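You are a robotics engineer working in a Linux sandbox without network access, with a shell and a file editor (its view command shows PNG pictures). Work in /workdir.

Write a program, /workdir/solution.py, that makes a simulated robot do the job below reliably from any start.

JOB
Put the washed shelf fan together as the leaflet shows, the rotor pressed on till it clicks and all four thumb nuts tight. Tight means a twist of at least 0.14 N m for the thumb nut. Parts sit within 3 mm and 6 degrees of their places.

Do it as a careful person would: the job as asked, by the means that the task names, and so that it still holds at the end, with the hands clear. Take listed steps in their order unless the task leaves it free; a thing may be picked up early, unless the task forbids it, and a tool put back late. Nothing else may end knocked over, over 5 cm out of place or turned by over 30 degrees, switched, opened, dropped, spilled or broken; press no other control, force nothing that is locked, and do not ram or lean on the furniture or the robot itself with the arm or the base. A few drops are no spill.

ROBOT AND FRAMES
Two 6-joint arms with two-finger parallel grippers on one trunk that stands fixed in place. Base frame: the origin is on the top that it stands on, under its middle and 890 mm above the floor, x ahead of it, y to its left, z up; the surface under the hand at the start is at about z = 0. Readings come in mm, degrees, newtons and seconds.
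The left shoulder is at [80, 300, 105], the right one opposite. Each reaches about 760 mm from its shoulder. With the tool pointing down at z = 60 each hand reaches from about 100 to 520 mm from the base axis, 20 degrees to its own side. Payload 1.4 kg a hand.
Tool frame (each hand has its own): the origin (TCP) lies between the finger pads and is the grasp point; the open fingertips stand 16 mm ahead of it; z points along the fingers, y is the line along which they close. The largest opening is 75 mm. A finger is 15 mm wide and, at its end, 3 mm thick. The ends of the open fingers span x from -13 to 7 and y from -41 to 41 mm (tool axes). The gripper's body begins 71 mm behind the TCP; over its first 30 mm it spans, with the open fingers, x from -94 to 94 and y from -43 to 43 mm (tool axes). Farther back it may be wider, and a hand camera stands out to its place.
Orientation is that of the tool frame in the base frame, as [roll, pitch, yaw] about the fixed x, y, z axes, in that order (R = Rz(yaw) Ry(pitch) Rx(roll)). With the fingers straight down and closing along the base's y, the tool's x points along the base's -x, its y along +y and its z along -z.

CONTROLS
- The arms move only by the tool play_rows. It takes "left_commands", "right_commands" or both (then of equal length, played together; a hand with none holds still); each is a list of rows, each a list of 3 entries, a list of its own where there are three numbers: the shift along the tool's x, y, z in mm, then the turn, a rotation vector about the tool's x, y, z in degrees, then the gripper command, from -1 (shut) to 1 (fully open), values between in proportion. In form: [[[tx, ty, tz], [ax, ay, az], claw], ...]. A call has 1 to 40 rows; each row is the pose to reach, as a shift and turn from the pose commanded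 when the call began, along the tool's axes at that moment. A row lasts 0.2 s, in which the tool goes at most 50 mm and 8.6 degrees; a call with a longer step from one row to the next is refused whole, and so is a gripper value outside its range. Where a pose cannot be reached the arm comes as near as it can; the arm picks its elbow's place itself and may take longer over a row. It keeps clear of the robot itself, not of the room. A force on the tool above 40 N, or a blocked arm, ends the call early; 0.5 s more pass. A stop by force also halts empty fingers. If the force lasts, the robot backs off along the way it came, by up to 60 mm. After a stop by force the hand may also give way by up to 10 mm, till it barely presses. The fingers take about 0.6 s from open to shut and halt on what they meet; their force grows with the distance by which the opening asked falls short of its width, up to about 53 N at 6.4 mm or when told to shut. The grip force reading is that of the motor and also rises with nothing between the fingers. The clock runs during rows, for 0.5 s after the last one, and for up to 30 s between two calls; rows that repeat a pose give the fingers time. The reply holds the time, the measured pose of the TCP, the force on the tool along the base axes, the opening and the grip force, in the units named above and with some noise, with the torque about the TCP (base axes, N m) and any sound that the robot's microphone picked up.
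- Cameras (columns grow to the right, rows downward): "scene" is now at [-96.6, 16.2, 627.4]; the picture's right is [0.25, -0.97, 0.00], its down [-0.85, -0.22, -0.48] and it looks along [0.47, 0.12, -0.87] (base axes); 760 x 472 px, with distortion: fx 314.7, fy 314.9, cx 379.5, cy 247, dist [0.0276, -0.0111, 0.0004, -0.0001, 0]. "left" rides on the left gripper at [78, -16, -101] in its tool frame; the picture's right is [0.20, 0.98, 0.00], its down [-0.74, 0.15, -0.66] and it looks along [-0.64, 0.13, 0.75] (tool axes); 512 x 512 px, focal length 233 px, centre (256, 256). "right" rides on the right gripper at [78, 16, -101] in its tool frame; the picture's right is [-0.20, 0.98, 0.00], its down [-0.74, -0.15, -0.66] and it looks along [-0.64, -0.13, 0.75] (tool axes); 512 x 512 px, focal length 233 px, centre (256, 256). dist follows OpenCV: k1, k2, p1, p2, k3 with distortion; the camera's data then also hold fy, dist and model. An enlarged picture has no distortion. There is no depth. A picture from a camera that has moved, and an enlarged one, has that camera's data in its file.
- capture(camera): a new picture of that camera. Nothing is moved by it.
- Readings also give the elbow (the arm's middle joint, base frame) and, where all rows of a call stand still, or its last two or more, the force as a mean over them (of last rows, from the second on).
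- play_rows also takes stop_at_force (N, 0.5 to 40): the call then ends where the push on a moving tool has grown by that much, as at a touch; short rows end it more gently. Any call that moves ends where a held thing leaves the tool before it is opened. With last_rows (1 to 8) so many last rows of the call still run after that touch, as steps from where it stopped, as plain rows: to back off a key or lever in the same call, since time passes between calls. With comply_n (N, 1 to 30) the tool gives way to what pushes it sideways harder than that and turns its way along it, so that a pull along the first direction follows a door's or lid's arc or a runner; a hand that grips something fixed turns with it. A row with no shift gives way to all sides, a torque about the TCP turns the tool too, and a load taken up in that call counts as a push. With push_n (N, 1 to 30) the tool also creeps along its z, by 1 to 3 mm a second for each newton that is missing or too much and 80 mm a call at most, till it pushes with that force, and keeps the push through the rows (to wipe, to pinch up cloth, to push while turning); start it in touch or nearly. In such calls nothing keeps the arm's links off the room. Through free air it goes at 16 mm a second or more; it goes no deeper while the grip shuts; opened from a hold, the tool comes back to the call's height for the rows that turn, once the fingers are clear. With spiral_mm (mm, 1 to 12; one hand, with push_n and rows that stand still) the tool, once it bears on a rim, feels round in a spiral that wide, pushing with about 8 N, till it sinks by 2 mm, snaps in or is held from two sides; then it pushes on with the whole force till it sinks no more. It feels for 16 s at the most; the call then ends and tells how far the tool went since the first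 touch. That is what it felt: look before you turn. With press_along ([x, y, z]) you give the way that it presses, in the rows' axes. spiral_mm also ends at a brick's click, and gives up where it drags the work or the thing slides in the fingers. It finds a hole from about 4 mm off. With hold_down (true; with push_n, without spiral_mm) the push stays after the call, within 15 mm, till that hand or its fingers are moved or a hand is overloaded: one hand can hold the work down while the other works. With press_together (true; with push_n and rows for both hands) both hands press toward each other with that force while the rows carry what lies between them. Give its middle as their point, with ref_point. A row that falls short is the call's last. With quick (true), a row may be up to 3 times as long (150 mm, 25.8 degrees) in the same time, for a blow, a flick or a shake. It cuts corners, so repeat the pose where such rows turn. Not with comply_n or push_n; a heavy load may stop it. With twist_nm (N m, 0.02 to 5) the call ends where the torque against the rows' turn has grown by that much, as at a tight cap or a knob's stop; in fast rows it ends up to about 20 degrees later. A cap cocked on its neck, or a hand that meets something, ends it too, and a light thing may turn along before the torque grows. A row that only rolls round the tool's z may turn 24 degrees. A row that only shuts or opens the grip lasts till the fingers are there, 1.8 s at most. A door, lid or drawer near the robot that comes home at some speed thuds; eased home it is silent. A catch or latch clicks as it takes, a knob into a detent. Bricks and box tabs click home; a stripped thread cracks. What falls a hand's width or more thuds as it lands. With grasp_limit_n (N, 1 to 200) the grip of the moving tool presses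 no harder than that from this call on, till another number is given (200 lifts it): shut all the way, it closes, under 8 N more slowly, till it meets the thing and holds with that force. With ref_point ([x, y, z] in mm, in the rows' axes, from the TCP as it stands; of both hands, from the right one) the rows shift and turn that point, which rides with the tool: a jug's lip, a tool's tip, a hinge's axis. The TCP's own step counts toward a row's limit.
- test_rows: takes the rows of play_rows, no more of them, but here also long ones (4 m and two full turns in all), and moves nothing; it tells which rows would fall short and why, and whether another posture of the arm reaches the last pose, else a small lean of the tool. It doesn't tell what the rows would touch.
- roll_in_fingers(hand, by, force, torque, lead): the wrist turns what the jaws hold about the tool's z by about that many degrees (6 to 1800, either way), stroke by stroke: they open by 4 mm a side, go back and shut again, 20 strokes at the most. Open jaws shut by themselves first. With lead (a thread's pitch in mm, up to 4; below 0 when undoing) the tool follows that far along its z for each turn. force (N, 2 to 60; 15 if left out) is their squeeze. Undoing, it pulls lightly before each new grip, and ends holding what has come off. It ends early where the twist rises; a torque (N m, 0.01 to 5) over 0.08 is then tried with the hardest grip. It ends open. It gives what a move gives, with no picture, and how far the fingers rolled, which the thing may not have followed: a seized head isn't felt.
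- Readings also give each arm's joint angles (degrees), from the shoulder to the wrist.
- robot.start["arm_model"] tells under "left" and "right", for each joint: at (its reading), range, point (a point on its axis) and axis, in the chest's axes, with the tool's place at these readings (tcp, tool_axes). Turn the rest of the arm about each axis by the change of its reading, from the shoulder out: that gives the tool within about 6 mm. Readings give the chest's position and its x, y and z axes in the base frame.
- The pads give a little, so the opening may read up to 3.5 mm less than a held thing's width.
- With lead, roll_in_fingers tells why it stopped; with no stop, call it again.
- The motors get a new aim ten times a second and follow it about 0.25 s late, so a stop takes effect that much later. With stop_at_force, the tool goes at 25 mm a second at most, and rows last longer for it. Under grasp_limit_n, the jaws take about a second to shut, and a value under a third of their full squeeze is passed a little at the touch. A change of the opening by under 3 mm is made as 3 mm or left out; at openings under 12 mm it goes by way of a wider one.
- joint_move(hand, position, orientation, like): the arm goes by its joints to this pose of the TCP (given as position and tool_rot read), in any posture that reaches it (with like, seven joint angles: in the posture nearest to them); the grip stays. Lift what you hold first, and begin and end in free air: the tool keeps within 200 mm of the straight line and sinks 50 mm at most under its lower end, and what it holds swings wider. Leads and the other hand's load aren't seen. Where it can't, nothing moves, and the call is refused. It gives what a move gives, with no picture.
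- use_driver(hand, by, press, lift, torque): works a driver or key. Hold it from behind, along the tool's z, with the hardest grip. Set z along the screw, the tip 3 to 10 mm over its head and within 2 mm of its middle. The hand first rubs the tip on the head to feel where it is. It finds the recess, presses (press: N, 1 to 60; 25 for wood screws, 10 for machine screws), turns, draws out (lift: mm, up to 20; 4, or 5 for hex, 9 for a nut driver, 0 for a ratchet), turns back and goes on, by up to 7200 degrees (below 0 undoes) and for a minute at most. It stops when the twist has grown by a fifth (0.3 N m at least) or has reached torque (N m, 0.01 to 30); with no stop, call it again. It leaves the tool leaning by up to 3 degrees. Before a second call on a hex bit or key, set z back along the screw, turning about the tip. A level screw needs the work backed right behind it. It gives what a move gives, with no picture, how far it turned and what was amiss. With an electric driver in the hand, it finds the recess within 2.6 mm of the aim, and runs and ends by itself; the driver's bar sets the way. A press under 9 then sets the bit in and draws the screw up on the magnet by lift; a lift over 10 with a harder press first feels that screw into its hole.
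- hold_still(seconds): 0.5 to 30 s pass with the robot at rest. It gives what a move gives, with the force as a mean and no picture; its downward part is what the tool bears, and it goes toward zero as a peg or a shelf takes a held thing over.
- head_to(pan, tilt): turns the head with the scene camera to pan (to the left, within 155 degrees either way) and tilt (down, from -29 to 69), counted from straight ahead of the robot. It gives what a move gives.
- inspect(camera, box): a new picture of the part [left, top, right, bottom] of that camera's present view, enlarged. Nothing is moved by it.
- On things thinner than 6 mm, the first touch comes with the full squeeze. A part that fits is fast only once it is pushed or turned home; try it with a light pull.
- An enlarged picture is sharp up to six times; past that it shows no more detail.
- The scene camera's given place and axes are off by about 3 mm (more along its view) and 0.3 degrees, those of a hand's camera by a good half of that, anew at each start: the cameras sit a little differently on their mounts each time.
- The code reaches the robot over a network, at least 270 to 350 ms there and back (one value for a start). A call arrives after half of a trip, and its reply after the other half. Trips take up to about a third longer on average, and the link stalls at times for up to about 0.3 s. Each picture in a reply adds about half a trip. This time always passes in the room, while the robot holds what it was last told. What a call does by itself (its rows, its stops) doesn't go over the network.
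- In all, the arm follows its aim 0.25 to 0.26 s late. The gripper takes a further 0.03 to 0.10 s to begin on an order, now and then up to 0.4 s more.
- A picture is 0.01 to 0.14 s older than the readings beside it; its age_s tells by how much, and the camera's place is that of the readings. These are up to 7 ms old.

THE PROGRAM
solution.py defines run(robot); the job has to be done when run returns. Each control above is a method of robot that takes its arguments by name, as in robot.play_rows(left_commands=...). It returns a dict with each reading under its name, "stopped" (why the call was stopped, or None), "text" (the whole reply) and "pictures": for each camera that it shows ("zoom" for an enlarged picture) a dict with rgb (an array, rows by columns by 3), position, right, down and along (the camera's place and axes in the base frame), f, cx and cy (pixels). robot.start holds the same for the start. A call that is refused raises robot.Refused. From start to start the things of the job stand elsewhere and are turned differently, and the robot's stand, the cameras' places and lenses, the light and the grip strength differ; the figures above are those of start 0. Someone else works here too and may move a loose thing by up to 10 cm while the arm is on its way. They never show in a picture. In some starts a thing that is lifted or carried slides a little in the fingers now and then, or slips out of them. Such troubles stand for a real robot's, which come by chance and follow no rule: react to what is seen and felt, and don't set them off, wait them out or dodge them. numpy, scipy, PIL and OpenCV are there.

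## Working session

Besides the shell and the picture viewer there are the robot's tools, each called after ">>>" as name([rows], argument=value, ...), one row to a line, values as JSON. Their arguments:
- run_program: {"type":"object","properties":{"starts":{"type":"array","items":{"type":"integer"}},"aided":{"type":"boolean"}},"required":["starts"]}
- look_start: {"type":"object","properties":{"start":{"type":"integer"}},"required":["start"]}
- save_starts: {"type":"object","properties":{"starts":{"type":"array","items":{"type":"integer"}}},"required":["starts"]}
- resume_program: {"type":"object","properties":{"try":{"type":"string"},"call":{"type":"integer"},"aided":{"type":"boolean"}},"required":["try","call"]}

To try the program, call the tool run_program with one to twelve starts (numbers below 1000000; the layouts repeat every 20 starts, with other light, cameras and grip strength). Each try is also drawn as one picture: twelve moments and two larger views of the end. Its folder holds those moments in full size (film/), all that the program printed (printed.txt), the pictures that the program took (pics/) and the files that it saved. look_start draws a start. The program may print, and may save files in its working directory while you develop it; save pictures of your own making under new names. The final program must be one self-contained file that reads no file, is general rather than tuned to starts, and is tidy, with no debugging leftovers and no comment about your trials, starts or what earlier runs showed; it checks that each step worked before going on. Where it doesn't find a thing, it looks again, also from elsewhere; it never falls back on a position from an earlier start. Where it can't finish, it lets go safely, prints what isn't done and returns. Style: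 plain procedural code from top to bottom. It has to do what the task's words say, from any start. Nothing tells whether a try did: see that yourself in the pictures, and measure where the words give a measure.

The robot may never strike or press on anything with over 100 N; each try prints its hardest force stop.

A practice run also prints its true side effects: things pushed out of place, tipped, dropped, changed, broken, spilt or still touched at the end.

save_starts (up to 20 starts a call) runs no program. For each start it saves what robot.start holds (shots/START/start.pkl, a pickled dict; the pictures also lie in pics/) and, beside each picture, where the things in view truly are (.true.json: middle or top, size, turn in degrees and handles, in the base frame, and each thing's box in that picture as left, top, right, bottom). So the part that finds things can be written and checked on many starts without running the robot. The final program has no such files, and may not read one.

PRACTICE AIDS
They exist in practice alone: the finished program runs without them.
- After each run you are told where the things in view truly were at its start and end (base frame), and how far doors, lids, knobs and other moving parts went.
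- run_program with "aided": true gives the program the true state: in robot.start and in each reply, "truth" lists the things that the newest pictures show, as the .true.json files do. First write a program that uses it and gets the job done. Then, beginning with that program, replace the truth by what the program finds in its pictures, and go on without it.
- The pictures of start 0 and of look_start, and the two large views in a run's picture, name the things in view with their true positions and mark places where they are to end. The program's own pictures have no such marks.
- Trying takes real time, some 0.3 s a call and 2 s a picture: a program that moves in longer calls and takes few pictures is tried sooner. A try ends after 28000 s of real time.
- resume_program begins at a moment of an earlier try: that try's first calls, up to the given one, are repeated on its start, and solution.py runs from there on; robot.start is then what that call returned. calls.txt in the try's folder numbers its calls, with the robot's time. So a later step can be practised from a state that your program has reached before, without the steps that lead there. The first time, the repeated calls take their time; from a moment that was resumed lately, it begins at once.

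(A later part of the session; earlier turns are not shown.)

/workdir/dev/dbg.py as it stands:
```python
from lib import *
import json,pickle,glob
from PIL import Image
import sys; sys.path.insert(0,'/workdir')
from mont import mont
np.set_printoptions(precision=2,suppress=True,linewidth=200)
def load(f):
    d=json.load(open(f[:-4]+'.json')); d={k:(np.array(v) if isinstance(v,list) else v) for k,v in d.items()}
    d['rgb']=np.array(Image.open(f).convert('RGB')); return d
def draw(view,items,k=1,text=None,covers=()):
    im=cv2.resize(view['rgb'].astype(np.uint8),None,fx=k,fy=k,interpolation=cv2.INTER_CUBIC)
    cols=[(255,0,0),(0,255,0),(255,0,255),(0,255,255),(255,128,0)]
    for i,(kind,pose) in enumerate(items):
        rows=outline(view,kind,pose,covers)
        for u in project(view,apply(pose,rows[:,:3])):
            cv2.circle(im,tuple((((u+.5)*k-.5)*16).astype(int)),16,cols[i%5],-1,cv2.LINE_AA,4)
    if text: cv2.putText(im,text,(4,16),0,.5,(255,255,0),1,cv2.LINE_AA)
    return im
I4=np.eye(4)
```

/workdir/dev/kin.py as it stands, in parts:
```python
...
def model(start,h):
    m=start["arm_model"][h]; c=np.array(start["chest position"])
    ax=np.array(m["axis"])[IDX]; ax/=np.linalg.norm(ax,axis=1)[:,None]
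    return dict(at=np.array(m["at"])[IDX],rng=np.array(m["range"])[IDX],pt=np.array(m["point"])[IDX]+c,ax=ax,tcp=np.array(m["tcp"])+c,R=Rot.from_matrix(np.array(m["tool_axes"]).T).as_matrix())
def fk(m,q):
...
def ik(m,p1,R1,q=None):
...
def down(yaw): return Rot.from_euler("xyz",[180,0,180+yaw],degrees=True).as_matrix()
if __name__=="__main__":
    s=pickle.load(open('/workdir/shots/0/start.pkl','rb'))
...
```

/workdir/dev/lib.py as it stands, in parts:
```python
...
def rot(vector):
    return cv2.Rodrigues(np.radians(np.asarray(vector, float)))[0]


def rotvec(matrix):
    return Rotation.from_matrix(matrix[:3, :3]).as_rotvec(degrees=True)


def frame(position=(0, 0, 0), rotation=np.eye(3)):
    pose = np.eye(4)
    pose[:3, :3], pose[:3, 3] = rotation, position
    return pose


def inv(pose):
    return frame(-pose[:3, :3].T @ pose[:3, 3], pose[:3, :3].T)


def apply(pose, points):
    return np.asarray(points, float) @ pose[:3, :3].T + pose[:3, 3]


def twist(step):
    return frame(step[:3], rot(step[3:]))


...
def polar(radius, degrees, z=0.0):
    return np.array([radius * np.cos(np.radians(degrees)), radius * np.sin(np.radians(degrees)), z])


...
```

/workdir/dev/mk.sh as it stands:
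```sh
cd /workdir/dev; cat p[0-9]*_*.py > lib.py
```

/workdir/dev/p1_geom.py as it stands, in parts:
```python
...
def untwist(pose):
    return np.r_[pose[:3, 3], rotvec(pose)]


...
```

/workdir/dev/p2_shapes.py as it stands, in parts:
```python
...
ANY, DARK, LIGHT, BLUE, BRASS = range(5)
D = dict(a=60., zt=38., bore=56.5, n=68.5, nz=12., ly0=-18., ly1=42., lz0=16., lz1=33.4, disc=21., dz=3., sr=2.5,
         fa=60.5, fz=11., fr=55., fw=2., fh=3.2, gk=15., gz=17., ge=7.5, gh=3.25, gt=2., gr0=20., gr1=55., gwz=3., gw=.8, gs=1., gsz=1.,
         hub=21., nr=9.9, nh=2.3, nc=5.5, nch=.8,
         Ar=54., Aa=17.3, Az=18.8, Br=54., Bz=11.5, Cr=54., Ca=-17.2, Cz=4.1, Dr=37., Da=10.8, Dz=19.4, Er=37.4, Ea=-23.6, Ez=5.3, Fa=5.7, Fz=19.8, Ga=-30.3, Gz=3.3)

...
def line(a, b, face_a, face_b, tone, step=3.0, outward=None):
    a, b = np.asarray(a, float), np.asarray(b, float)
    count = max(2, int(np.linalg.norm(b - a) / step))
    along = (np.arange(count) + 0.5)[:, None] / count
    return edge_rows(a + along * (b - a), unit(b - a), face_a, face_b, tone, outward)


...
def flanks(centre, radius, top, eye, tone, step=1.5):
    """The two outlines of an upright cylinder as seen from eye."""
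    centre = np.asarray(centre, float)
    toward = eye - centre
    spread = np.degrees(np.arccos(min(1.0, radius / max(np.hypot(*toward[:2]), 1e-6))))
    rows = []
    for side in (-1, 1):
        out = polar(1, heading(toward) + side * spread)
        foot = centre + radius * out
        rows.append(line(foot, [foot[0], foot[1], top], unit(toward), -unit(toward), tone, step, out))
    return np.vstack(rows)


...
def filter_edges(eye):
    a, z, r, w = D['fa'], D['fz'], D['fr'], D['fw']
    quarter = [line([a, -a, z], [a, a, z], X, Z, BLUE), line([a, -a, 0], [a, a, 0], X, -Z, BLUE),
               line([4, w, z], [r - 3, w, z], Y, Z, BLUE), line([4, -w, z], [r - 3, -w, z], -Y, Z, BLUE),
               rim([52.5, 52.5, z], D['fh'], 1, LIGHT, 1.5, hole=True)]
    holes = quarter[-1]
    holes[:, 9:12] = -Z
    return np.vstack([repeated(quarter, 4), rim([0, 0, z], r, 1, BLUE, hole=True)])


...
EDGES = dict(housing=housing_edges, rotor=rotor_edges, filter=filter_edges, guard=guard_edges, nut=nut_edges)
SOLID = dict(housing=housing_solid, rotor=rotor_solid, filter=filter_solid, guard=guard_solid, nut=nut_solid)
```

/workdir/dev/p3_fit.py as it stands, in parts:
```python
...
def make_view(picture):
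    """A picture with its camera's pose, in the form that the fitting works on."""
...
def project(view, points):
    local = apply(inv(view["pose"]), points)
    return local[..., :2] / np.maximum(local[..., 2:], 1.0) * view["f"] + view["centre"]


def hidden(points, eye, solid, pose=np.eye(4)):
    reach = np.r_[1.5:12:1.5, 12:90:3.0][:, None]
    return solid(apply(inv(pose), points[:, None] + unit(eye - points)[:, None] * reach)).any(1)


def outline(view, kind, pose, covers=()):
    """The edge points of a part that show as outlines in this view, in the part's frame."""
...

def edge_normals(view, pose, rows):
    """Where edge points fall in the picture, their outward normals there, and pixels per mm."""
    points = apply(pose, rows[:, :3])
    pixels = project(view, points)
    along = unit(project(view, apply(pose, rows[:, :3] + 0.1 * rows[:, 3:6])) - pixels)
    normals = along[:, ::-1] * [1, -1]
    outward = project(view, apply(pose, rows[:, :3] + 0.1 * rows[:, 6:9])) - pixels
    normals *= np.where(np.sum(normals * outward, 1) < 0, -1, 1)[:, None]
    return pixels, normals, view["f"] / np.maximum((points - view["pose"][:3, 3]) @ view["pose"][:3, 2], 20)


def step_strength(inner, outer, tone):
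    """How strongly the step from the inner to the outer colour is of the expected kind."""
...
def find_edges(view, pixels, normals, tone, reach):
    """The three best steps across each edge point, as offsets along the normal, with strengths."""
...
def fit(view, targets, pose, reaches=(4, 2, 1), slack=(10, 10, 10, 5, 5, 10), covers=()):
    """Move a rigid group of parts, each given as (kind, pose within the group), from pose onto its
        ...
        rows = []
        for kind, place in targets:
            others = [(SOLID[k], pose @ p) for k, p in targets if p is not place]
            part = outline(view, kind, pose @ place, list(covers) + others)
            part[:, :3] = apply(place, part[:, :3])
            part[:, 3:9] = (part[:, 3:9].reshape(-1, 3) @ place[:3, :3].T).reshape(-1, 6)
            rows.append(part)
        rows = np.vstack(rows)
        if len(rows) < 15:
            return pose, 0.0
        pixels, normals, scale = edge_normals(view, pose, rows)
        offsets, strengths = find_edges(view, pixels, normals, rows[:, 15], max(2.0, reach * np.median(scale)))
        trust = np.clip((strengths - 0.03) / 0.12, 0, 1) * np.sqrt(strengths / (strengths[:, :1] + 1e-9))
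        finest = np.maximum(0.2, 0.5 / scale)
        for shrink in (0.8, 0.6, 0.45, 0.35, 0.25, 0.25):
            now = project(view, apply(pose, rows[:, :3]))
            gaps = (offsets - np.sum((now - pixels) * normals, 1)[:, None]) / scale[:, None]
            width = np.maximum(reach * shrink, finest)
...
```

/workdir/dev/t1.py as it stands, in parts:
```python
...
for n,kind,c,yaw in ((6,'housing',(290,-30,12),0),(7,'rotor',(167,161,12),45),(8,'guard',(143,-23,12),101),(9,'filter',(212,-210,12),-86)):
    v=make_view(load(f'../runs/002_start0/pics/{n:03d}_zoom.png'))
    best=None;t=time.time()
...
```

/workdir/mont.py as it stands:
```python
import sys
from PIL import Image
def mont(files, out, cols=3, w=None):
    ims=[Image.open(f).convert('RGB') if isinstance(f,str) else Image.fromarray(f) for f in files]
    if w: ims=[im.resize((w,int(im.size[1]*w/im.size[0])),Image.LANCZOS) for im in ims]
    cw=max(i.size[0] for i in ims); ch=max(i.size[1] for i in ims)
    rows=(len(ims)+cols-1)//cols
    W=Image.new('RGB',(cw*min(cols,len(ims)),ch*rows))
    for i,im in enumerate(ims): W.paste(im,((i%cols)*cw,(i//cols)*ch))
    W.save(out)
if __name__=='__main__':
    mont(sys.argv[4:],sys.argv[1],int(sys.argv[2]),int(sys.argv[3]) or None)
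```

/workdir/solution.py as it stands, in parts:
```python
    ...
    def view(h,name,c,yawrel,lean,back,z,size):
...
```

View /tmp/a.png

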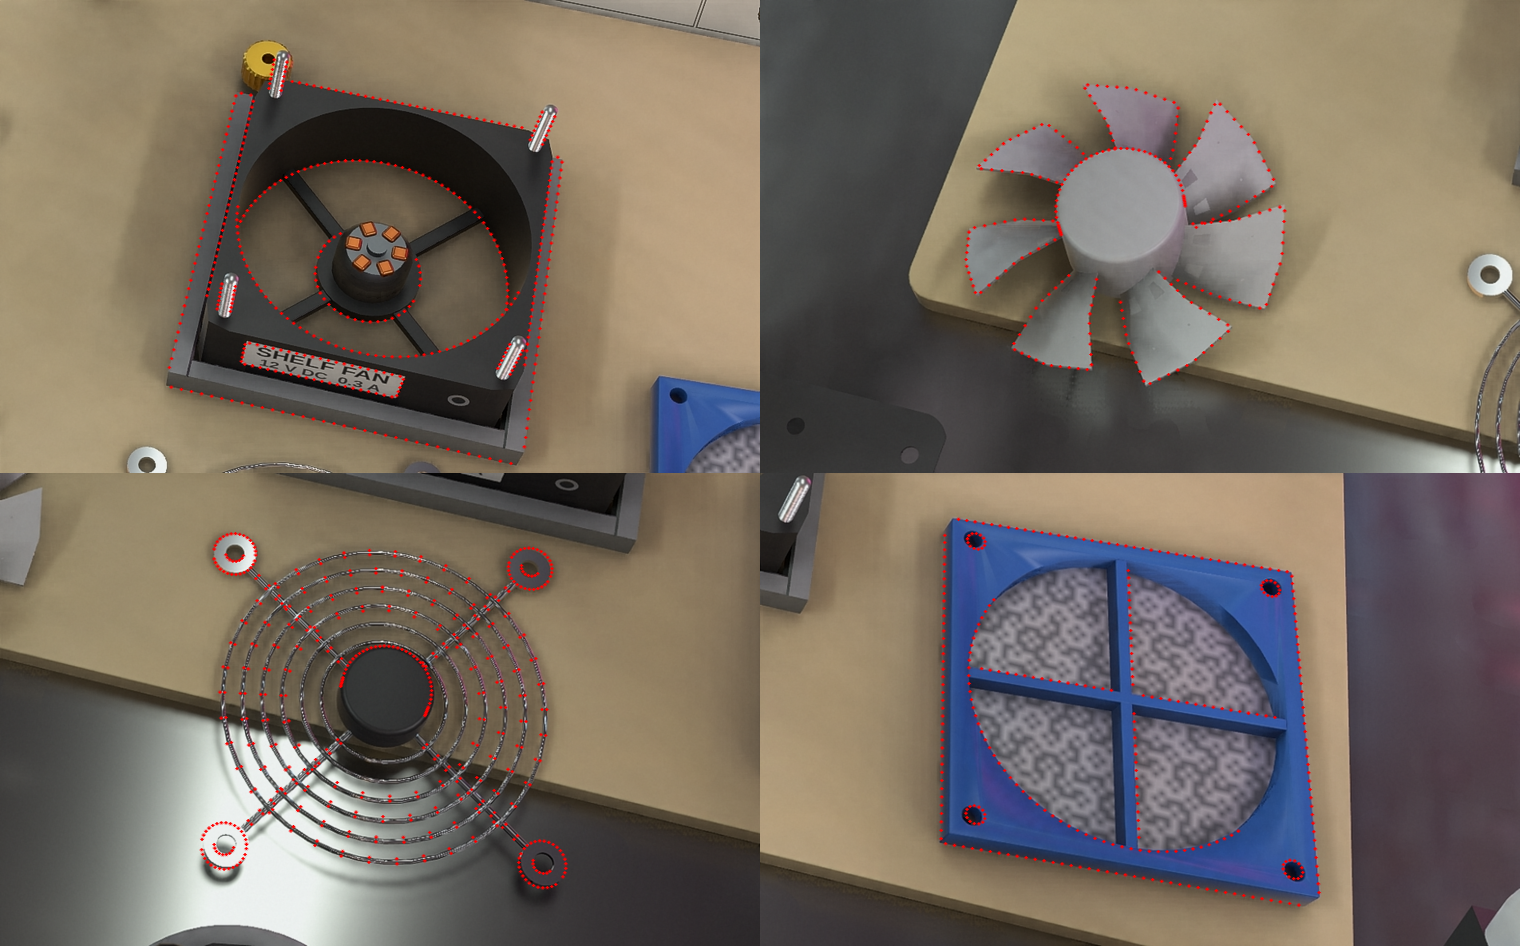

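```bash
cd /workdir/dev; cat >> p3_fit.py <<'EOF'

def edge_maps(view, shrink, tones):
    """For each tone and each of 16 directions, where a reduced picture has such an edge."""
    image = cv2.GaussianBlur(cv2.resize(view["rgb"], None, fx=shrink, fy=shrink, interpolation=cv2.INTER_AREA), (0, 0), 0.6)
    maps = {}
    steps = [[cv2.warpAffine(image, np.float32([[1, 0, s * d[0]], [0, 1, s * d[1]]]), image.shape[1::-1],
                             borderMode=cv2.BORDER_REPLICATE) for s in (1, -1)]
             for d in (polar(1, 22.5 * k) for k in range(16))]
    plain = [step_strength(*steps[k], np.array(ANY)) for k in range(8)]
    for tone in tones:
        for k in range(16):
            strength = plain[k % 8] if tone == ANY else step_strength(*steps[k], np.array(tone))
            clear = np.maximum(strength - 1.5 * plain[(k + 4) % 8], 0) / (strength + 0.08)
            maps[tone, k] = cv2.dilate(clear.astype(np.float32), np.ones((2, 2)))
    return maps


def search(view, targets, guesses, radius, grain=1.5, covers=(), keep=3):
    """Slide each guessed pose over the picture by up to radius (mm). Returns the best poses."""
    scale = view["f"] / max(apply(inv(view["pose"]), guesses[0][:3, 3])[2], 30)
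    shrink = min(1.0, 1 / (grain * scale))
    span = int(radius * scale * shrink) + 1
    maps, found = None, []
    for pose in guesses:
        rows = group_outline(view, targets, pose, covers)
        if len(rows) < 15:
            continue
        pixels, normals, _ = edge_normals(view, pose, rows)
        if maps is None:
            tones = np.unique(np.vstack([EDGES[kind](Z * 100) for kind, _ in targets])[:, 15]).astype(int)
            maps = {key: np.pad(m, span + 1) for key, m in edge_maps(view, shrink, tones).items()}
        cells = np.round((pixels + 0.5) * shrink).astype(int) + 1
        bins = np.round(np.degrees(np.arctan2(normals[:, 1], normals[:, 0])) / 22.5).astype(int) % 16
        score = sum(maps[int(tone), k][v:v + 2 * span + 1, u:u + 2 * span + 1]
                    for (u, v), k, tone in zip(cells, bins, rows[:, 15])) / (len(rows) + 20)
        for v, u in np.argwhere((score == cv2.dilate(score, np.ones((7, 7)))) & (score > 0.7 * score.max())):
            pixel = project(view, pose[:3, 3]) + (np.array([u, v]) - span) / shrink
            found.append((score[v, u], frame(on_level(view, pixel, pose[2, 3]), pose[:3, :3])))
    return [pose for _, pose in sorted(found, key=lambda item: -item[0])[:keep]]


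def locate(view, targets, guesses, radius, grain=1.5, covers=(), slack=(10, 10, 10, 5, 5, 10), keep=3):
    """The best fit to be had near any of the guessed poses, and its share."""
    fits = [fit(view, targets, pose, grain * np.array([3, 2, 1.2, 0.7, 0.5]), slack, covers)
            for pose in search(view, targets, guesses, radius, grain, covers, keep)]
    return max(fits, key=lambda item: item[1], default=(guesses[0], 0.0))

EOF
python3 - <<'EOF'
s=open('p3_fit.py').read()
old=s[s.index("        rows = []\n        for kind, place in targets:"):s.index("        if len(rows) < 15:\n            return pose, 0.0")]
s=s.replace(old,"        rows = group_outline(view, targets, pose, covers)\n")
s=s.replace("def edge_normals(",'''def group_outline(view, targets, pose, covers):
    """The outline of several parts, each given as (kind, pose within the group), in the group's frame."""
    rows = []
    for kind, place in targets:
        others = [(SOLID[k], pose @ p) for k, p in targets if k != kind]
        part = outline(view, kind, pose @ place, list(covers) + others)
        part[:, :3] = apply(place, part[:, :3])
        part[:, 3:9] = (part[:, 3:9].reshape(-1, 3) @ place[:3, :3].T).reshape(-1, 6)
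        rows.append(part)
    return np.vstack(rows)


def edge_normals(''')
s=s.replace("def hidden(",'''def on_level(view, pixel, z):
    """The point at height z that shows at this pixel."""
    eye = view["pose"][:3, 3]
    ray = view["pose"][:3, :3] @ np.r_[(np.asarray(pixel) - view["centre"]) / view["f"], 1]
    return eye + ray * (z - eye[2]) / min(ray[2], -0.05)


def hidden(''')
open('p3_fit.py','w').write(s)
s=open('p2_shapes.py').read()
s=s.replace("fa=60.5, fz=11.,","fa=60., fz=8., fb=11.,")
s=s.replace("line([4, w, z], [r - 3, w, z], Y, Z, BLUE), line([4, -w, z], [r - 3, -w, z], -Y, Z, BLUE),","line([4, w, D['fb']], [r - 3, w, D['fb']], Y, Z, BLUE), line([4, -w, D['fb']], [r - 3, -w, D['fb']], -Y, Z, BLUE),")
open('p2_shapes.py','w').write(s)
EOF
sh mk.sh
cat > calib.py <<'EOF'
from dbg import *
import lib
from scipy.optimize import least_squares
def bundle(kind,items,names,iters=4,fixed_c=True):
    """items: list of [view,pose]; adjust D[names] (+ edge bias, + principal point shift)"""
    for it in range(iters):
        data=[]
        for item in items:
            v=item[0]; item[1],s=fit(v,[(kind,I4)],item[1],(1.5,1,1),slack=(30,30,30,20,20,20))
            pose=item[1]; eye=apply(inv(pose),v['pose'][:3,3]); allrows=EDGES[kind](eye)
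            rows=outline(v,kind,pose)
            idx=[np.argmin(np.abs(allrows[:,:9]-r[:9]).sum(1)) for r in rows]
            px,n,sc=edge_normals(v,pose,rows)
            off,st=find_edges(v,px,n,rows[:,15],max(2.5,1.5*np.median(sc)))
            ok=st[:,0]>0.1
            cols=[]
            for nm in names:
                D[nm]+=1e-4; r2=EDGES[kind](eye); D[nm]-=1e-4
                if len(r2)!=len(allrows):
                    D[nm]-=1e-4; r2=EDGES[kind](eye); D[nm]+=1e-4; sg=-1
                else: sg=1
                cols.append(sg*np.sum((project(v,apply(pose,r2[idx,:3]))-px)*n,1)/1e-4)
            cols.append(np.ones(len(rows)))
            Jp=np.column_stack([np.sum((project(v,apply(pose@twist(.01*e),rows[:,:3]))-px)*n,1)/.01 for e in np.eye(6)])
            data.append((off[ok,0],np.column_stack(cols)[ok],Jp[ok],s))
        k=len(names)+1; N=sum(len(d[0]) for d in data); A=np.zeros((N,k+6*len(data))); b=np.zeros(N); i=0
        for j,(o,Js,Jp,s) in enumerate(data):
            A[i:i+len(o),:k]=Js; A[i:i+len(o),k+6*j:k+6*j+6]=Jp; b[i:i+len(o)]=o; i+=len(o)
        x=np.zeros(A.shape[1])
        for c in (3,2,1.5,1,.7,.5,.5,.5):
            w=1/(1+((b-A@x)/c)**2)**2; H=A.T@(A*w[:,None])+np.eye(len(x))*.05; x=np.linalg.solve(H,A.T@(w*b))
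        for nm,d in zip(names,x): D[nm]+=d
        for j,item in enumerate(items): item[1]=item[1]@twist(x[k+6*j:k+6*j+6])
    sd=np.sqrt(np.diag(np.linalg.inv(H)))*.4
    print(kind,' '.join(f'{nm}={D[nm]:.2f}({e:.2f})' for nm,e in zip(names,sd)),'bias px %.2f'%x[k-1],'mad',np.median(np.abs(b-A@x)).round(2),np.array([d[3] for d in data]))
if __name__=='__main__':
    L=pickle.load(open('../runs/005_start2/log.pkl','rb'))
    truth=dict(housing=((340,-30,12),0,[0]),rotor=((294,224,12),148,range(0,51,8)),filter=((224,-198,12),145,[0]),guard=((422,-210,12),-95,[0]),nut=((420,260,15),0,[0]))
    items={k:[] for k in truth}; ims=[]
    for i,l in enumerate(L):
        k=l['name']; c,yaw,ys=truth[k]
        if i in(6,7): c=(302,162,12)
        for key in('zoom','full'):
            if k=='nut' and key=='full' or (i in(6,7) and key=='zoom'): continue
            v=make_view(l[key])
            p,s=locate(v,[(k,I4)],[frame(c,rot(Z*(yaw+y))@rot(X*180*(k=='nut'))) for y in ys],25,.6 if k=='nut' else 1.5)
            if key=='zoom' or i in(6,7): print(i,k,l['h'],round(s,2),p[:3,3]-c,rotvec(p[:3,:3]@(rot(Z*yaw)@rot(X*180*(k=='nut'))).T))
            if s>.35: items[k].append([v,p])
    for n,kind,c,yaw in ((6,'housing',(286,-28,12),0),(7,'rotor',(163,163,12),67),(8,'guard',(139,-20,12),101),(9,'filter',(208,-208,12),-86)):
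        v=make_view(load(f'../runs/002_start0/pics/{n:03d}_zoom.png')); items[kind].append([v,locate(v,[(kind,I4)],[frame(c,rot(Z*yaw))],10)[0]])
    bundle('housing',items['housing'],'zt bore n nz ly0 ly1 lz0 lz1 disc dz sr'.split())
    bundle('filter',items['filter'],'fa fz fb fr fw fh'.split())
    bundle('guard',items['guard'],'gk gz ge gh gr0 gr1 gwz gw gsz'.split())
    bundle('rotor',items['rotor'],'hub Ar Aa Az Bz Cr Ca Cz Dr Da Dz Er Ea Ez Fa Fz Ga Gz'.split())
    bundle('nut',items['nut'],'nr nh nc'.split())
    pickle.dump((items,dict(D)),open('/tmp/items.pkl','wb'))
    mont([draw(items[k][i][0],[(k,items[k][i][1])]) for k,i in(('housing',2),('filter',4),('guard',4),('rotor',2),('nut',1),('nut',2))],'/tmp/a.png',3)
EOF
time python3 calib.py
```

```text
0 nut left 0.64 [ 0.41 -1.66  8.72] [-1.6   0.21 -0.  ]
1 nut left 0.64 [ 0.11 -1.67  3.67] [-1.62 -0.14 -0.04]
2 nut left 0.64 [ 4.38 -1.78  5.23] [ 0.14 -2.79  0.02]
3 nut left 0.65 [ 0.85 -2.24  9.22] [-1.4   0.58 -0.01]
4 rotor left 0.94 [ 1.61 -2.87  2.87] [-0.82 -1.81 22.98]
5 rotor left 0.8 [ 1.24 -2.98  3.04] [-0.38 -1.65 23.19]
6 rotor left 0.66 [ 2.38 -3.02  6.85] [-1.71 -1.78 23.73]
7 rotor left 0.86 [ 3.36 -3.16  3.63] [-1.11 -1.16 23.55]
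8 housing left 0.65 [ 0.81 -8.6   5.62] [-2.52 -1.42  1.78]
9 housing left 0.36 [  7.49 -13.88   3.15] [-2.72 -3.35  1.32]
10 housing left 0.65 [ -0.58 -11.42   5.51] [-2.23 -1.14  1.56]
11 filter right 0.62 [-4.    0.35  1.95] [ 1.34 -0.34 -2.37]
12 filter right 0.6 [-4.24 -2.17  2.63] [-0.28  1.26 -2.15]
13 filter right 0.56 [-0.5   1.08  2.69] [ 0.23  0.69 -2.46]
14 filter right 0.67 [-3.8   0.7   2.96] [-0.15  1.08 -2.32]
15 guard right 0.61 [-3.35  1.19 -0.03] [ 0.38  0.72 -2.06]
16 guard right 0.59 [ 1.02  0.28 -0.12] [-0.37  0.18 -2.19]
17 guard right 0.57 [-1.56  2.21 -0.57] [ 0.99  1.34 -1.66]
18 guard right 0.63 [-3.36  1.25 -0.06] [ 0.38  0.76 -2.03]
19 housing right 0.7 [-3.8   0.06  0.23] [ 0.99  0.85 -2.07]
20 housing right 0.68 [-2.97  1.33 -1.12] [ 1.34  1.27 -1.48]
21 housing right 0.71 [ 0.36  0.51 -0.82] [ 0.78  0.24 -2.02]
22 housing right 0.75 [-6.1  -3.1  -0.53] [ 0.4   1.31 -1.99]
housing zt=37.58(0.05) bore=56.78(0.01) n=68.85(0.02) nz=11.61(0.07) ly0=-18.14(0.04) ly1=42.16(0.06) lz0=14.60(0.06) lz1=33.64(0.06) disc=20.98(0.02) dz=4.65(0.09) sr=2.56(0.01) bias px -0.20 mad 0.18 [0.86 0.83 0.35 0.52 0.9  0.82 0.82 0.8  0.84 0.78 0.9  0.91 0.92 0.89 0.84]
filter fa=59.76(0.02) fz=10.70(0.09) fb=10.07(0.10) fr=53.92(0.02) fw=1.93(0.03) fh=3.24(0.02) bias px 0.17 mad 0.1 [0.99 0.97 0.94 0.95 0.9  0.85 0.99 0.96 0.92]
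guard gk=15.76(0.02) gz=13.71(0.13) ge=7.31(0.02) gh=3.34(0.02) gr0=21.31(0.03) gr1=55.28(0.01) gwz=2.96(0.03) gw=-0.04(0.01) gsz=1.34(0.04) bias px 0.08 mad 0.81 [0.76 0.79 0.87 0.8  0.79 0.69 0.77 0.76 0.8 ]
rotor hub=20.94(0.02) Ar=53.93(0.04) Aa=17.29(0.12) Az=19.57(0.07) Bz=11.83(0.09) Cr=53.92(0.03) Ca=-17.12(0.11) Cz=4.58(0.08) Dr=36.80(0.16) Da=10.56(0.13) Dz=19.49(0.08) Er=36.73(0.18) Ea=-24.27(0.14) Ez=4.20(0.09) Fa=5.32(0.15) Fz=19.34(0.11) Ga=-29.85(0.16) Gz=4.30(0.12) bias px 0.25 mad 0.14 [0.96 0.95 0.83 0.84 0.64 0.87 0.93]
nut nr=10.31(0.06) nh=2.72(0.08) nc=5.86(0.07) bias px -0.07 mad 1.16 [0.63 0.73 0.89 0.63]
real	0m15.535s
user	0m16.549s
sys	0m0.939s
```

View /tmp/a.png

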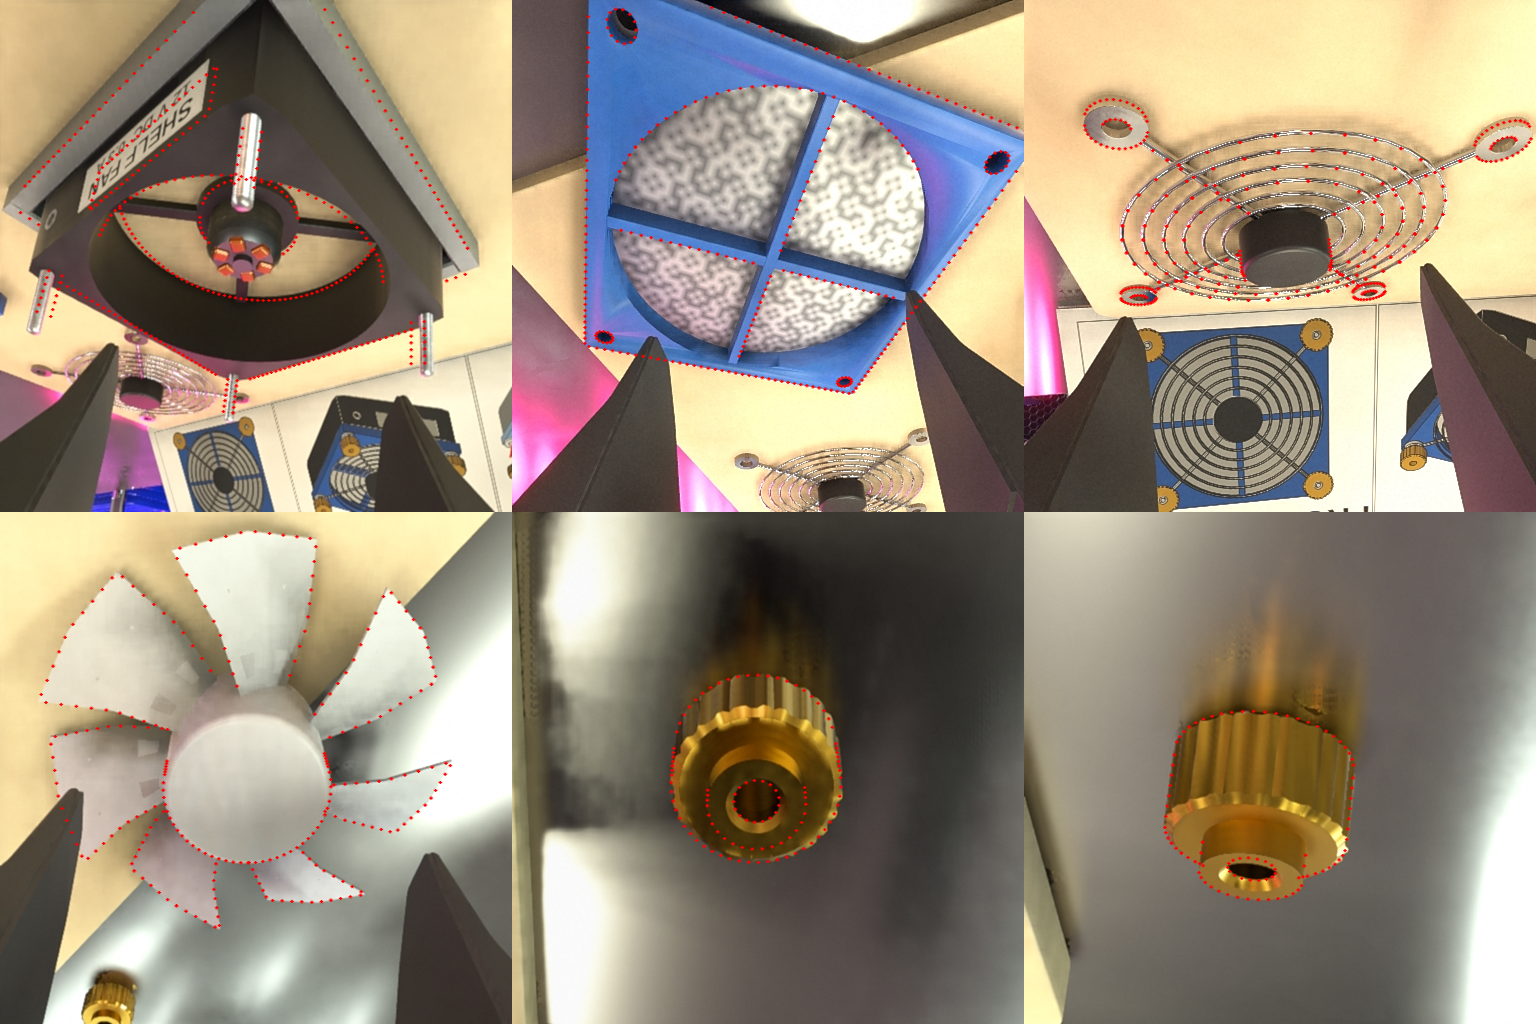

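```bash
cd /workdir/dev; python3 - <<'EOF'
s=open('p2_shapes.py').read()
s=s.replace("a=60., zt=38., bore=56.5, n=68.5, nz=12., ly0=-18., ly1=42., lz0=16., lz1=33.4, disc=21., dz=3., sr=2.5,","a=60., zt=38., bore=56.9, n=68.9, nz=12., ly0=-18.1, ly1=42.1, lz0=14.9, lz1=33.9, disc=21., dz=4.5, sr=2.5,")
s=s.replace("fa=60., fz=8., fb=11., fr=55., fw=2., fh=3.2,","fa=59.85, fz=10.8, fb=10.3, fr=53.95, fw=2., fh=3.25,")
s=s.replace("gr0=20., gr1=55.,","gr0=21.3, gr1=55.3,")
s=s.replace("nr=9.9, nh=2.3, nc=5.5,","nr=9.9, nh=2.6, nc=5.7,")
s=s.replace("Ar=54., Aa=17.3, Az=18.8, Br=54., Bz=11.5, Cr=54., Ca=-17.2, Cz=4.1, Dr=37., Da=10.8, Dz=19.4, Er=37.4, Ea=-23.6, Ez=5.3, Fa=5.7, Fz=19.8, Ga=-30.3, Gz=3.3","Ar=54., Aa=17.3, Az=19.5, Br=54., Bz=11.9, Cr=54., Ca=-17.2, Cz=4.4, Dr=36.8, Da=10.6, Dz=19.5, Er=36.8, Ea=-24.3, Ez=4.4, Fa=5.3, Fz=19.5, Ga=-29.9, Gz=4.4")
open('p2_shapes.py','w').write(s)
EOF
sh mk.sh; cat > t2.py <<'EOF'
from dbg import *
import kin
L=pickle.load(open('../runs/004_start0/log.pkl','rb'))
m=kin.model(pickle.load(open('../shots/0/start.pkl','rb')),'right')
H=frame((290,-30,12)); p=H
for i,l in enumerate(L):
    if not l['pics']: continue
    out=[]
    for pic in l['pics']:
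        v=make_view(pic)
        p,s=locate(v,[('housing',I4)],[p],10)
        tool=frame(*l['pose']); true=H@inv(p)@tool
        e=np.r_[true[:3,3]-tool[:3,3],rotvec(true[:3,:3]@tool[:3,:3].T)]
        out.append(e)
    J=kin.fk(m,l['qm'])[2]
    print(i,out[0]-out[1],out[1],np.linalg.solve(J,out[1]),round(s,2),(l['qc']-L[0]['qc'])[3].round(1))
EOF
python3 t2.py
```

```text
0 [-0.1   0.07  0.24 -0.13  0.09 -0.05] [-0.93 -3.42 -0.62 -0.93  0.19  0.08] [-0.02  0.07  0.07  0.68  0.46 -0.17] 0.88 0.0
2 [-0.26  0.19  0.31 -0.13  0.   -0.01] [-0.27 -4.02 -0.13 -0.93  0.18 -0.05] [-0.16  0.06 -0.01  0.76  0.48 -0.17] 0.88 0.8
4 [-0.31  0.13  0.24 -0.09 -0.03  0.01] [ 0.23 -4.33  0.04 -0.91  0.18 -0.16] [-0.27  0.07 -0.05  0.77  0.46 -0.16] 0.87 1.6
6 [-0.21  0.12  0.27 -0.09 -0.01  0.07] [ 0.16 -4.18  0.11 -0.91  0.19 -0.19] [-0.25  0.09 -0.06  0.78  0.46 -0.1 ] 0.8 2.4
8 [-0.28  0.06  0.17 -0.05 -0.03  0.02] [ 0.43 -4.3   0.4  -0.83  0.14 -0.2 ] [-0.31  0.02 -0.02  0.71  0.43 -0.14] 0.79 3.2
10 [-0.15  0.06  0.26 -0.08  0.01  0.05] [ 0.4  -4.03  0.39 -0.78  0.08 -0.2 ] [-0.28 -0.01  0.03  0.62  0.45 -0.09] 0.77 4.0
12 [-0.19  0.03  0.19 -0.04 -0.04  0.03] [-0.45 -3.53  0.21 -0.95  0.1  -0.07] [-0.06  0.08 -0.04  0.74  0.55 -0.01] 0.81 3.2
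14 [-0.18  0.14  0.27 -0.13 -0.01  0.09] [-1.05 -3.56  0.3  -0.98  0.09  0.07] [ 0.03 -0.    0.04  0.76  0.57 -0.07] 0.86 2.4
16 [-0.28  0.14  0.34 -0.1  -0.06  0.03] [-1.08 -3.47 -0.14 -1.03  0.12  0.08] [ 0.05  0.07  0.03  0.75  0.59 -0.06] 0.81 1.6
18 [-0.15  0.05  0.27 -0.06 -0.01 -0.  ] [-1.19 -3.22 -0.07 -1.02  0.13  0.08] [ 0.08  0.09 -0.04  0.79  0.58 -0.06] 0.87 0.8
20 [-0.29  0.18  0.33 -0.14  0.01 -0.03] [-0.97 -3.29 -0.43 -1.07  0.15  0.11] [ 0.06  0.17 -0.08  0.81  0.59 -0.12] 0.88 0.0
22 [-0.25  0.1   0.23 -0.08 -0.    0.  ] [-1.16 -3.51 -0.55 -1.1   0.16  0.13] [ 0.06  0.12 -0.02  0.81  0.61 -0.16] 0.85 -0.8
24 [-0.27  0.11  0.26 -0.09 -0.01 -0.02] [-1.15 -3.35 -0.58 -1.06  0.2   0.18] [ 0.05  0.15 -0.07  0.83  0.54 -0.22] 0.84 -1.6
26 [-0.18  0.04  0.18 -0.03 -0.04 -0.04] [-0.94 -3.32 -0.99 -1.11  0.2   0.17] [ 0.04  0.22 -0.11  0.84  0.57 -0.24] 0.88 -2.4
28 [-0.24 -0.28  0.22  0.1  -0.02  0.1 ] [-1.16 -2.93 -1.26 -1.24  0.14  0.02] [ 0.17  0.29 -0.17  0.88  0.77 -0.02] 0.86 -3.2
30 [ 0.1  -0.33  0.19  0.13  0.11  0.18] [-1.42 -3.03 -1.27 -1.29  0.08 -0.04] [ 0.22  0.22 -0.1   0.87  0.87  0.06] 0.85 -4.0
32 [ 0.02 -0.41  0.27  0.15  0.1   0.17] [-0.15 -3.78 -1.15 -1.23  0.12 -0.2 ] [-0.04  0.28 -0.19  0.89  0.77 -0.01] 0.86 -3.2
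34 [-0.05 -0.25  0.31  0.08  0.08  0.11] [-0.38 -3.6  -0.97 -1.17  0.14 -0.14] [-0.02  0.25 -0.18  0.88  0.71 -0.03] 0.86 -2.4
36 [-0.21  0.07  0.26 -0.06  0.03  0.02] [ 0.29 -4.54 -0.51 -0.95  0.21 -0.13] [-0.29  0.09 -0.04  0.79  0.46 -0.25] 0.79 -1.6
38 [-0.15  0.21  0.3  -0.13  0.04 -0.  ] [ 0.31 -4.6  -0.47 -0.95  0.23 -0.13] [-0.31  0.1  -0.04  0.79  0.43 -0.26] 0.79 -0.8
40 [-0.12  0.16  0.34 -0.11  0.07  0.02] [ 0.28 -4.49 -0.2  -0.94  0.18 -0.15] [-0.28  0.07 -0.04  0.78  0.48 -0.2 ] 0.81 0.0
42 [-0.19  0.12  0.34 -0.11  0.03  0.04] [ 0.47 -4.29  0.01 -0.9   0.2  -0.18] [-0.31  0.12 -0.13  0.8   0.43 -0.19] 0.81 0.8
44 [-0.21  0.16  0.33 -0.12 -0.01  0.03] [ 0.34 -4.34  0.02 -0.89  0.17 -0.21] [-0.29  0.07 -0.04  0.75  0.45 -0.13] 0.8 1.6
45 [-0.21  0.08  0.18 -0.07 -0.08  0.03] [ 0.6  -3.98  0.72 -0.75  0.05 -0.21] [-0.3  -0.02 -0.02  0.65  0.44 -0.08] 0.82 4.0
47 [-0.21  0.08  0.25 -0.08 -0.02  0.04] [-1.1  -3.01 -0.11 -1.02  0.1   0.07] [ 0.1   0.12 -0.05  0.76  0.6  -0.01] 0.88 1.6
49 [-0.15 -0.03  0.19 -0.02 -0.04  0.03] [ 0.82 -3.95  0.42 -0.78  0.02 -0.23] [-0.3   0.01 -0.01  0.59  0.48 -0.07] 0.85 4.0
51 [-0.16  0.02  0.2  -0.03  0.02 -0.  ] [-1.01 -3.15  0.05 -1.01  0.13  0.1 ] [ 0.07  0.12 -0.09  0.81  0.57 -0.07] 0.87 1.6
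53 [-0.23  0.13  0.24 -0.1  -0.01 -0.01] [-1.14 -3.   -0.46 -1.05  0.1   0.12] [ 0.12  0.13 -0.04  0.75  0.62 -0.08] 0.89 0.4
55 [-0.23  0.16  0.37 -0.12  0.03  0.01] [ 0.3  -4.38  0.12 -0.92  0.15 -0.19] [-0.27  0.06 -0.05  0.77  0.48 -0.14] 0.83 1.6
57 [ 0.06  0.06  0.24 -0.05  0.06  0.02] [-1.32 -3.33 -1.2  -1.1   0.19  0.1 ] [ 0.08  0.12  0.04  0.76  0.61 -0.17] 0.77 -2.4
59 [-0.31  0.16  0.28 -0.1   0.01  0.01] [ 0.4  -4.32  0.1  -0.92  0.15 -0.17] [-0.28  0.08 -0.09  0.78  0.49 -0.16] 0.85 1.6
```

```bash
cd /workdir/dev; cat > t3.py <<'EOF'
from dbg import *
import kin
L=pickle.load(open('../runs/004_start0/log.pkl','rb'))
m=kin.model(pickle.load(open('../shots/0/start.pkl','rb')),'right')
E=[];T=[]
for l in L:
    J=kin.fk(m,l['qm'])[2].copy(); J[:3]*=180/np.pi/1000
    T.append(J.T@np.r_[l['f'],l['t']]); E.append(l['qc']-l['qm'])
E=np.array(E);T=np.array(T)
for i in range(6):
    a,b=np.polyfit(E[:,i],T[:,i],1); print(i,'Nm/deg %.3f (Nm/rad %.0f) off %.3f resid deg %.2f corr %.2f  torque range'%(a,a*57.3,b,np.std(T[:,i]-a*E[:,i]-b)/abs(a),np.corrcoef(E[:,i],T[:,i])[0,1]),np.percentile(T[:,i],[5,95]))
for k in range(46,61,2): print(E[k],T[k])
EOF
python3 t3.py
```

```text
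0 Nm/deg -0.663 (Nm/rad -38) off -0.007 resid deg 0.28 corr -0.57  torque range [-0.35  0.37]
1 Nm/deg -0.314 (Nm/rad -18) off -0.008 resid deg 0.81 corr -0.54  torque range [-0.52  0.5 ]
2 Nm/deg -0.282 (Nm/rad -16) off -0.035 resid deg 1.36 corr -0.22  torque range [-0.61  0.57]
3 Nm/deg -0.139 (Nm/rad -8) off -0.053 resid deg 2.14 corr -0.16  torque range [-0.6  0.4]
4 Nm/deg 0.187 (Nm/rad 11) off -0.010 resid deg 0.48 corr 0.54  torque range [-0.17  0.14]
5 Nm/deg -0.123 (Nm/rad -7) off 0.000 resid deg 0.34 corr -0.68  torque range [-0.09  0.08]
[ 0.11  0.66 -0.27  0.32  0.22  0.11] [-0.4  -0.17  0.26  0.38  0.23 -0.09]
[-0.18 -0.89 -0.16 -0.3  -0.48 -0.29] [ 0.14  0.25  0.08 -0.07 -0.08  0.06]
[0.22 0.27 0.53 0.28 0.33 0.43] [-0.23 -0.01  0.16  0.16  0.11 -0.09]
[-0.14 -0.76 -0.3  -0.06 -0.34 -0.44] [ 0.34  0.12 -0.1  -0.17 -0.17  0.08]
[-0.38 -0.67  0.17 -0.41 -0.38 -0.49] [ 0.04  0.3   0.33  0.08 -0.02  0.05]
[0.08 0.17 0.4  0.12 0.16 0.02] [-0.2  -0.28 -0.17  0.03  0.07 -0.01]
[-0.28 -0.83 -0.15 -0.34 -0.41 -0.4 ] [ 0.2  -0.01 -0.07 -0.02 -0.07  0.07]
[0.03 0.42 0.6  0.2  0.24 0.09] [ 0.06 -0.58 -0.31  0.15 -0.07 -0.03]
```

```bash
cd /workdir/dev; cat > t4.py <<'EOF'
from dbg import *
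import kin
L=pickle.load(open('../runs/005_start2/log.pkl','rb'))
st=pickle.load(open('../shots/2/start.pkl','rb'))
truth=dict(housing=((340,-30,12),0),rotor=((294,224,12),148+22.3),filter=((224,-198,12),145),guard=((422,-210,12),-95))
b={'left':np.zeros(6),'right':np.zeros(6)}
for i,l in enumerate(L):
    k=l['name']; h=l['h']; m=kin.model(st,h)
    if k=='nut' or i in(6,7): continue
    c,yaw=truth[k]; P=frame(c,rot(Z*yaw))
    tool=frame(*l['pose']); q,_=kin.ik(m,*l['pose'],l['jq'])
    v=make_view(l['full']); mount=inv(tool)@v['pose']
    tb=frame(*kin.fk(m,q+b[h])[:2]); v['pose']=tb@mount
    p,s=locate(v,[(k,I4)],[P],25)
    true=P@inv(p)@tb
    b[h]=kin.ik(m,true[:3,3],true[:3,:3],q)[0]-q
    print(i,k,h,round(s,2),'q',q.round(0),'b',b[h],'pred err',untwist(inv(P)@p))
print(untwist(mount),mount)
print(inv(frame(*L[0]['pose']))@make_view(L[0]['full'])['pose'])
EOF
python3 t4.py
```

```text
4 rotor left 0.95 q [ 18.   4. 102.  74.  90.   0.] b [-0.42  1.72 -0.8   0.73 -0.12 -1.26] pred err [-1.83  2.44  3.34  0.08  1.64  0.84]
5 rotor left 0.85 q [ 11.   2. 113.  65.  90.  43.] b [-0.56  1.89 -1.    0.81 -0.15 -1.72] pred err [ 0.33  0.75 -0.12 -0.05  0.06  0.31]
8 housing left 0.83 q [50. 33. 57. 74. 90.  0.] b [-0.21  3.12 -4.18  3.87  0.16 -2.05] pred err [ 3.56 -3.12 -4.66 -1.1  -0.44  0.59]
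9 housing left 0.72 q [ 50.   3. 105.  38.  90.   0.] b [-0.25  1.5  -1.2   2.11  0.14 -2.09] pred err [ 3.33 -4.22  4.24  0.31  0.27  0.01]
10 housing left 0.81 q [ 50.  37.  50.  85. 102.  59.] b [-0.92  2.   -2.34  2.26 -0.34 -2.65] pred err [-4.51  0.79 -1.33  0.55 -0.08 -0.07]
11 filter right 0.97 q [ 32.  -7. 110.  77.  89.  -0.] b [ 0.28 -0.8   0.5  -0.75  0.39 -1.97] pred err [ 3.57  1.55  0.06  0.81 -0.79 -2.24]
12 filter right 0.95 q [ 42. -10. 126.  64.  90. -50.] b [ 0.56 -0.62  0.43 -1.02  0.51 -1.62] pred err [-0.33  1.63  0.31  0.13 -0.14  0.07]
13 filter right 0.86 q [ 29. -16. 130.  58.  96.  37.] b [ 1.04 -0.85  0.56 -0.53  0.79 -1.5 ] pred err [-1.77 -2.43 -0.1  -0.44 -0.08 -0.31]
14 filter right 0.96 q [ 32.  -8. 111.  77.  90.   0.] b [ 0.45 -0.88  0.6  -0.85  0.55 -1.83] pred err [1.68 1.29 0.25 0.38 0.09 0.26]
15 guard right 0.88 q [14. 33. 62. 84. 90. -0.] b [ 0.41 -0.06 -0.09 -0.42  0.7  -1.6 ] pred err [-0.8  -0.04  2.22  0.49  0.32  0.26]
16 guard right 0.83 q [ 8. 29. 79. 73. 90. 54.] b [-0.02 -0.23  0.26 -0.25 -0.23 -2.16] pred err [ 0.09  2.81 -0.29  0.56 -0.82 -0.13]
17 guard right 0.75 q [ 14.  -8. 129.  24.  90.   0.] b [ 0.23 -0.84  0.96 -1.01  0.55 -2.02] pred err [-1.42 -0.89 -0.94 -0.81  0.32  0.32]
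18 guard right 0.89 q [14. 34. 59. 87. 90.  0.] b [ 0.37 -0.14  0.01 -0.45  0.63 -1.63] pred err [ 1.   -0.2   0.5   0.27  0.16  0.25]
19 housing right 0.8 q [44. 23. 73. 69. 90.  0.] b [ 0.41  0.52 -1.    0.48  0.51 -1.89] pred err [ 1.13  0.46 -0.17  0.37 -0.44 -0.32]
20 housing right 0.77 q [ 44.  -7. 114.  38.  90.   0.] b [ 0.61  0.   -0.35  0.3   0.92 -1.78] pred err [1.12 1.82 0.64 0.15 0.23 0.12]
21 housing right 0.91 q [ 44.  24.  70.  78. 103.  59.] b [ 0.35 -0.21 -0.02 -0.14  0.12 -1.9 ] pred err [ 0.77 -2.42  0.16 -0.75 -0.33  0.04]
22 housing right 0.89 q [ 44.  24.  70.  78.  77. -59.] b [ 0.87 -0.01 -0.15 -0.64  1.31 -1.35] pred err [-3.78 -0.57  0.52  0.56  1.    0.18]
[  78.2    16.51 -100.49  -29.5   -36.22   96.81] [[  -0.2    -0.74   -0.64   78.2 ]
 [   0.98   -0.15   -0.13   16.51]
 [  -0.     -0.66    0.75 -100.49]
 [   0.      0.      0.      1.  ]]
[[   0.2    -0.74   -0.64   76.69]
 [   0.98    0.15    0.13  -16.61]
 [  -0.     -0.66    0.75 -101.25]
 [   0.      0.      0.      1.  ]]
```

```bash
cd /workdir/dev; cat > t5.py <<'EOF'
from dbg import *
ims=[];M={'left':[],'right':[]}
for s in range(20):
    st=pickle.load(open(f'../shots/{s}/start.pkl','rb'))
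    for h in M:
        v=make_view(st['pictures'][h]); tool=frame(st[h+'_position'],Rotation.from_euler('xyz',st[h+'_tool_rot'],degrees=True).as_matrix())
        M[h].append(untwist(inv(tool)@v['pose']))
    if s<6: ims.append(cv2.resize(st['pictures']['left']['rgb'][190:300,150:360],None,fx=2.4,fy=2.4,interpolation=cv2.INTER_CUBIC))
for h in M: print(h,np.mean(M[h],0),np.std(M[h],0))
print(np.array(M['left'])[:6])
mont(ims,'/tmp/a.png',3)
EOF
python3 t5.py
```

```text
left [  77.53  -15.95 -101.14  -34.36  -27.95   74.69] [0.8  0.75 0.18 0.07 0.06 0.06]
right [  77.62   16.06 -100.41  -29.51  -36.22   96.82] [0.29 0.3  0.15 0.08 0.06 0.05]
[[  76.79  -16.3  -101.02  -34.43  -27.94   74.78]
 [  76.76  -16.78 -101.62  -34.36  -27.96   74.78]
 [  76.54  -16.93 -101.19  -34.32  -27.92   74.64]
 [  79.09  -15.77 -101.27  -34.35  -27.92   74.63]
 [  77.19  -14.9  -101.12  -34.28  -27.92   74.74]
 [  76.59  -16.2  -101.32  -34.31  -27.9    74.72]]
```

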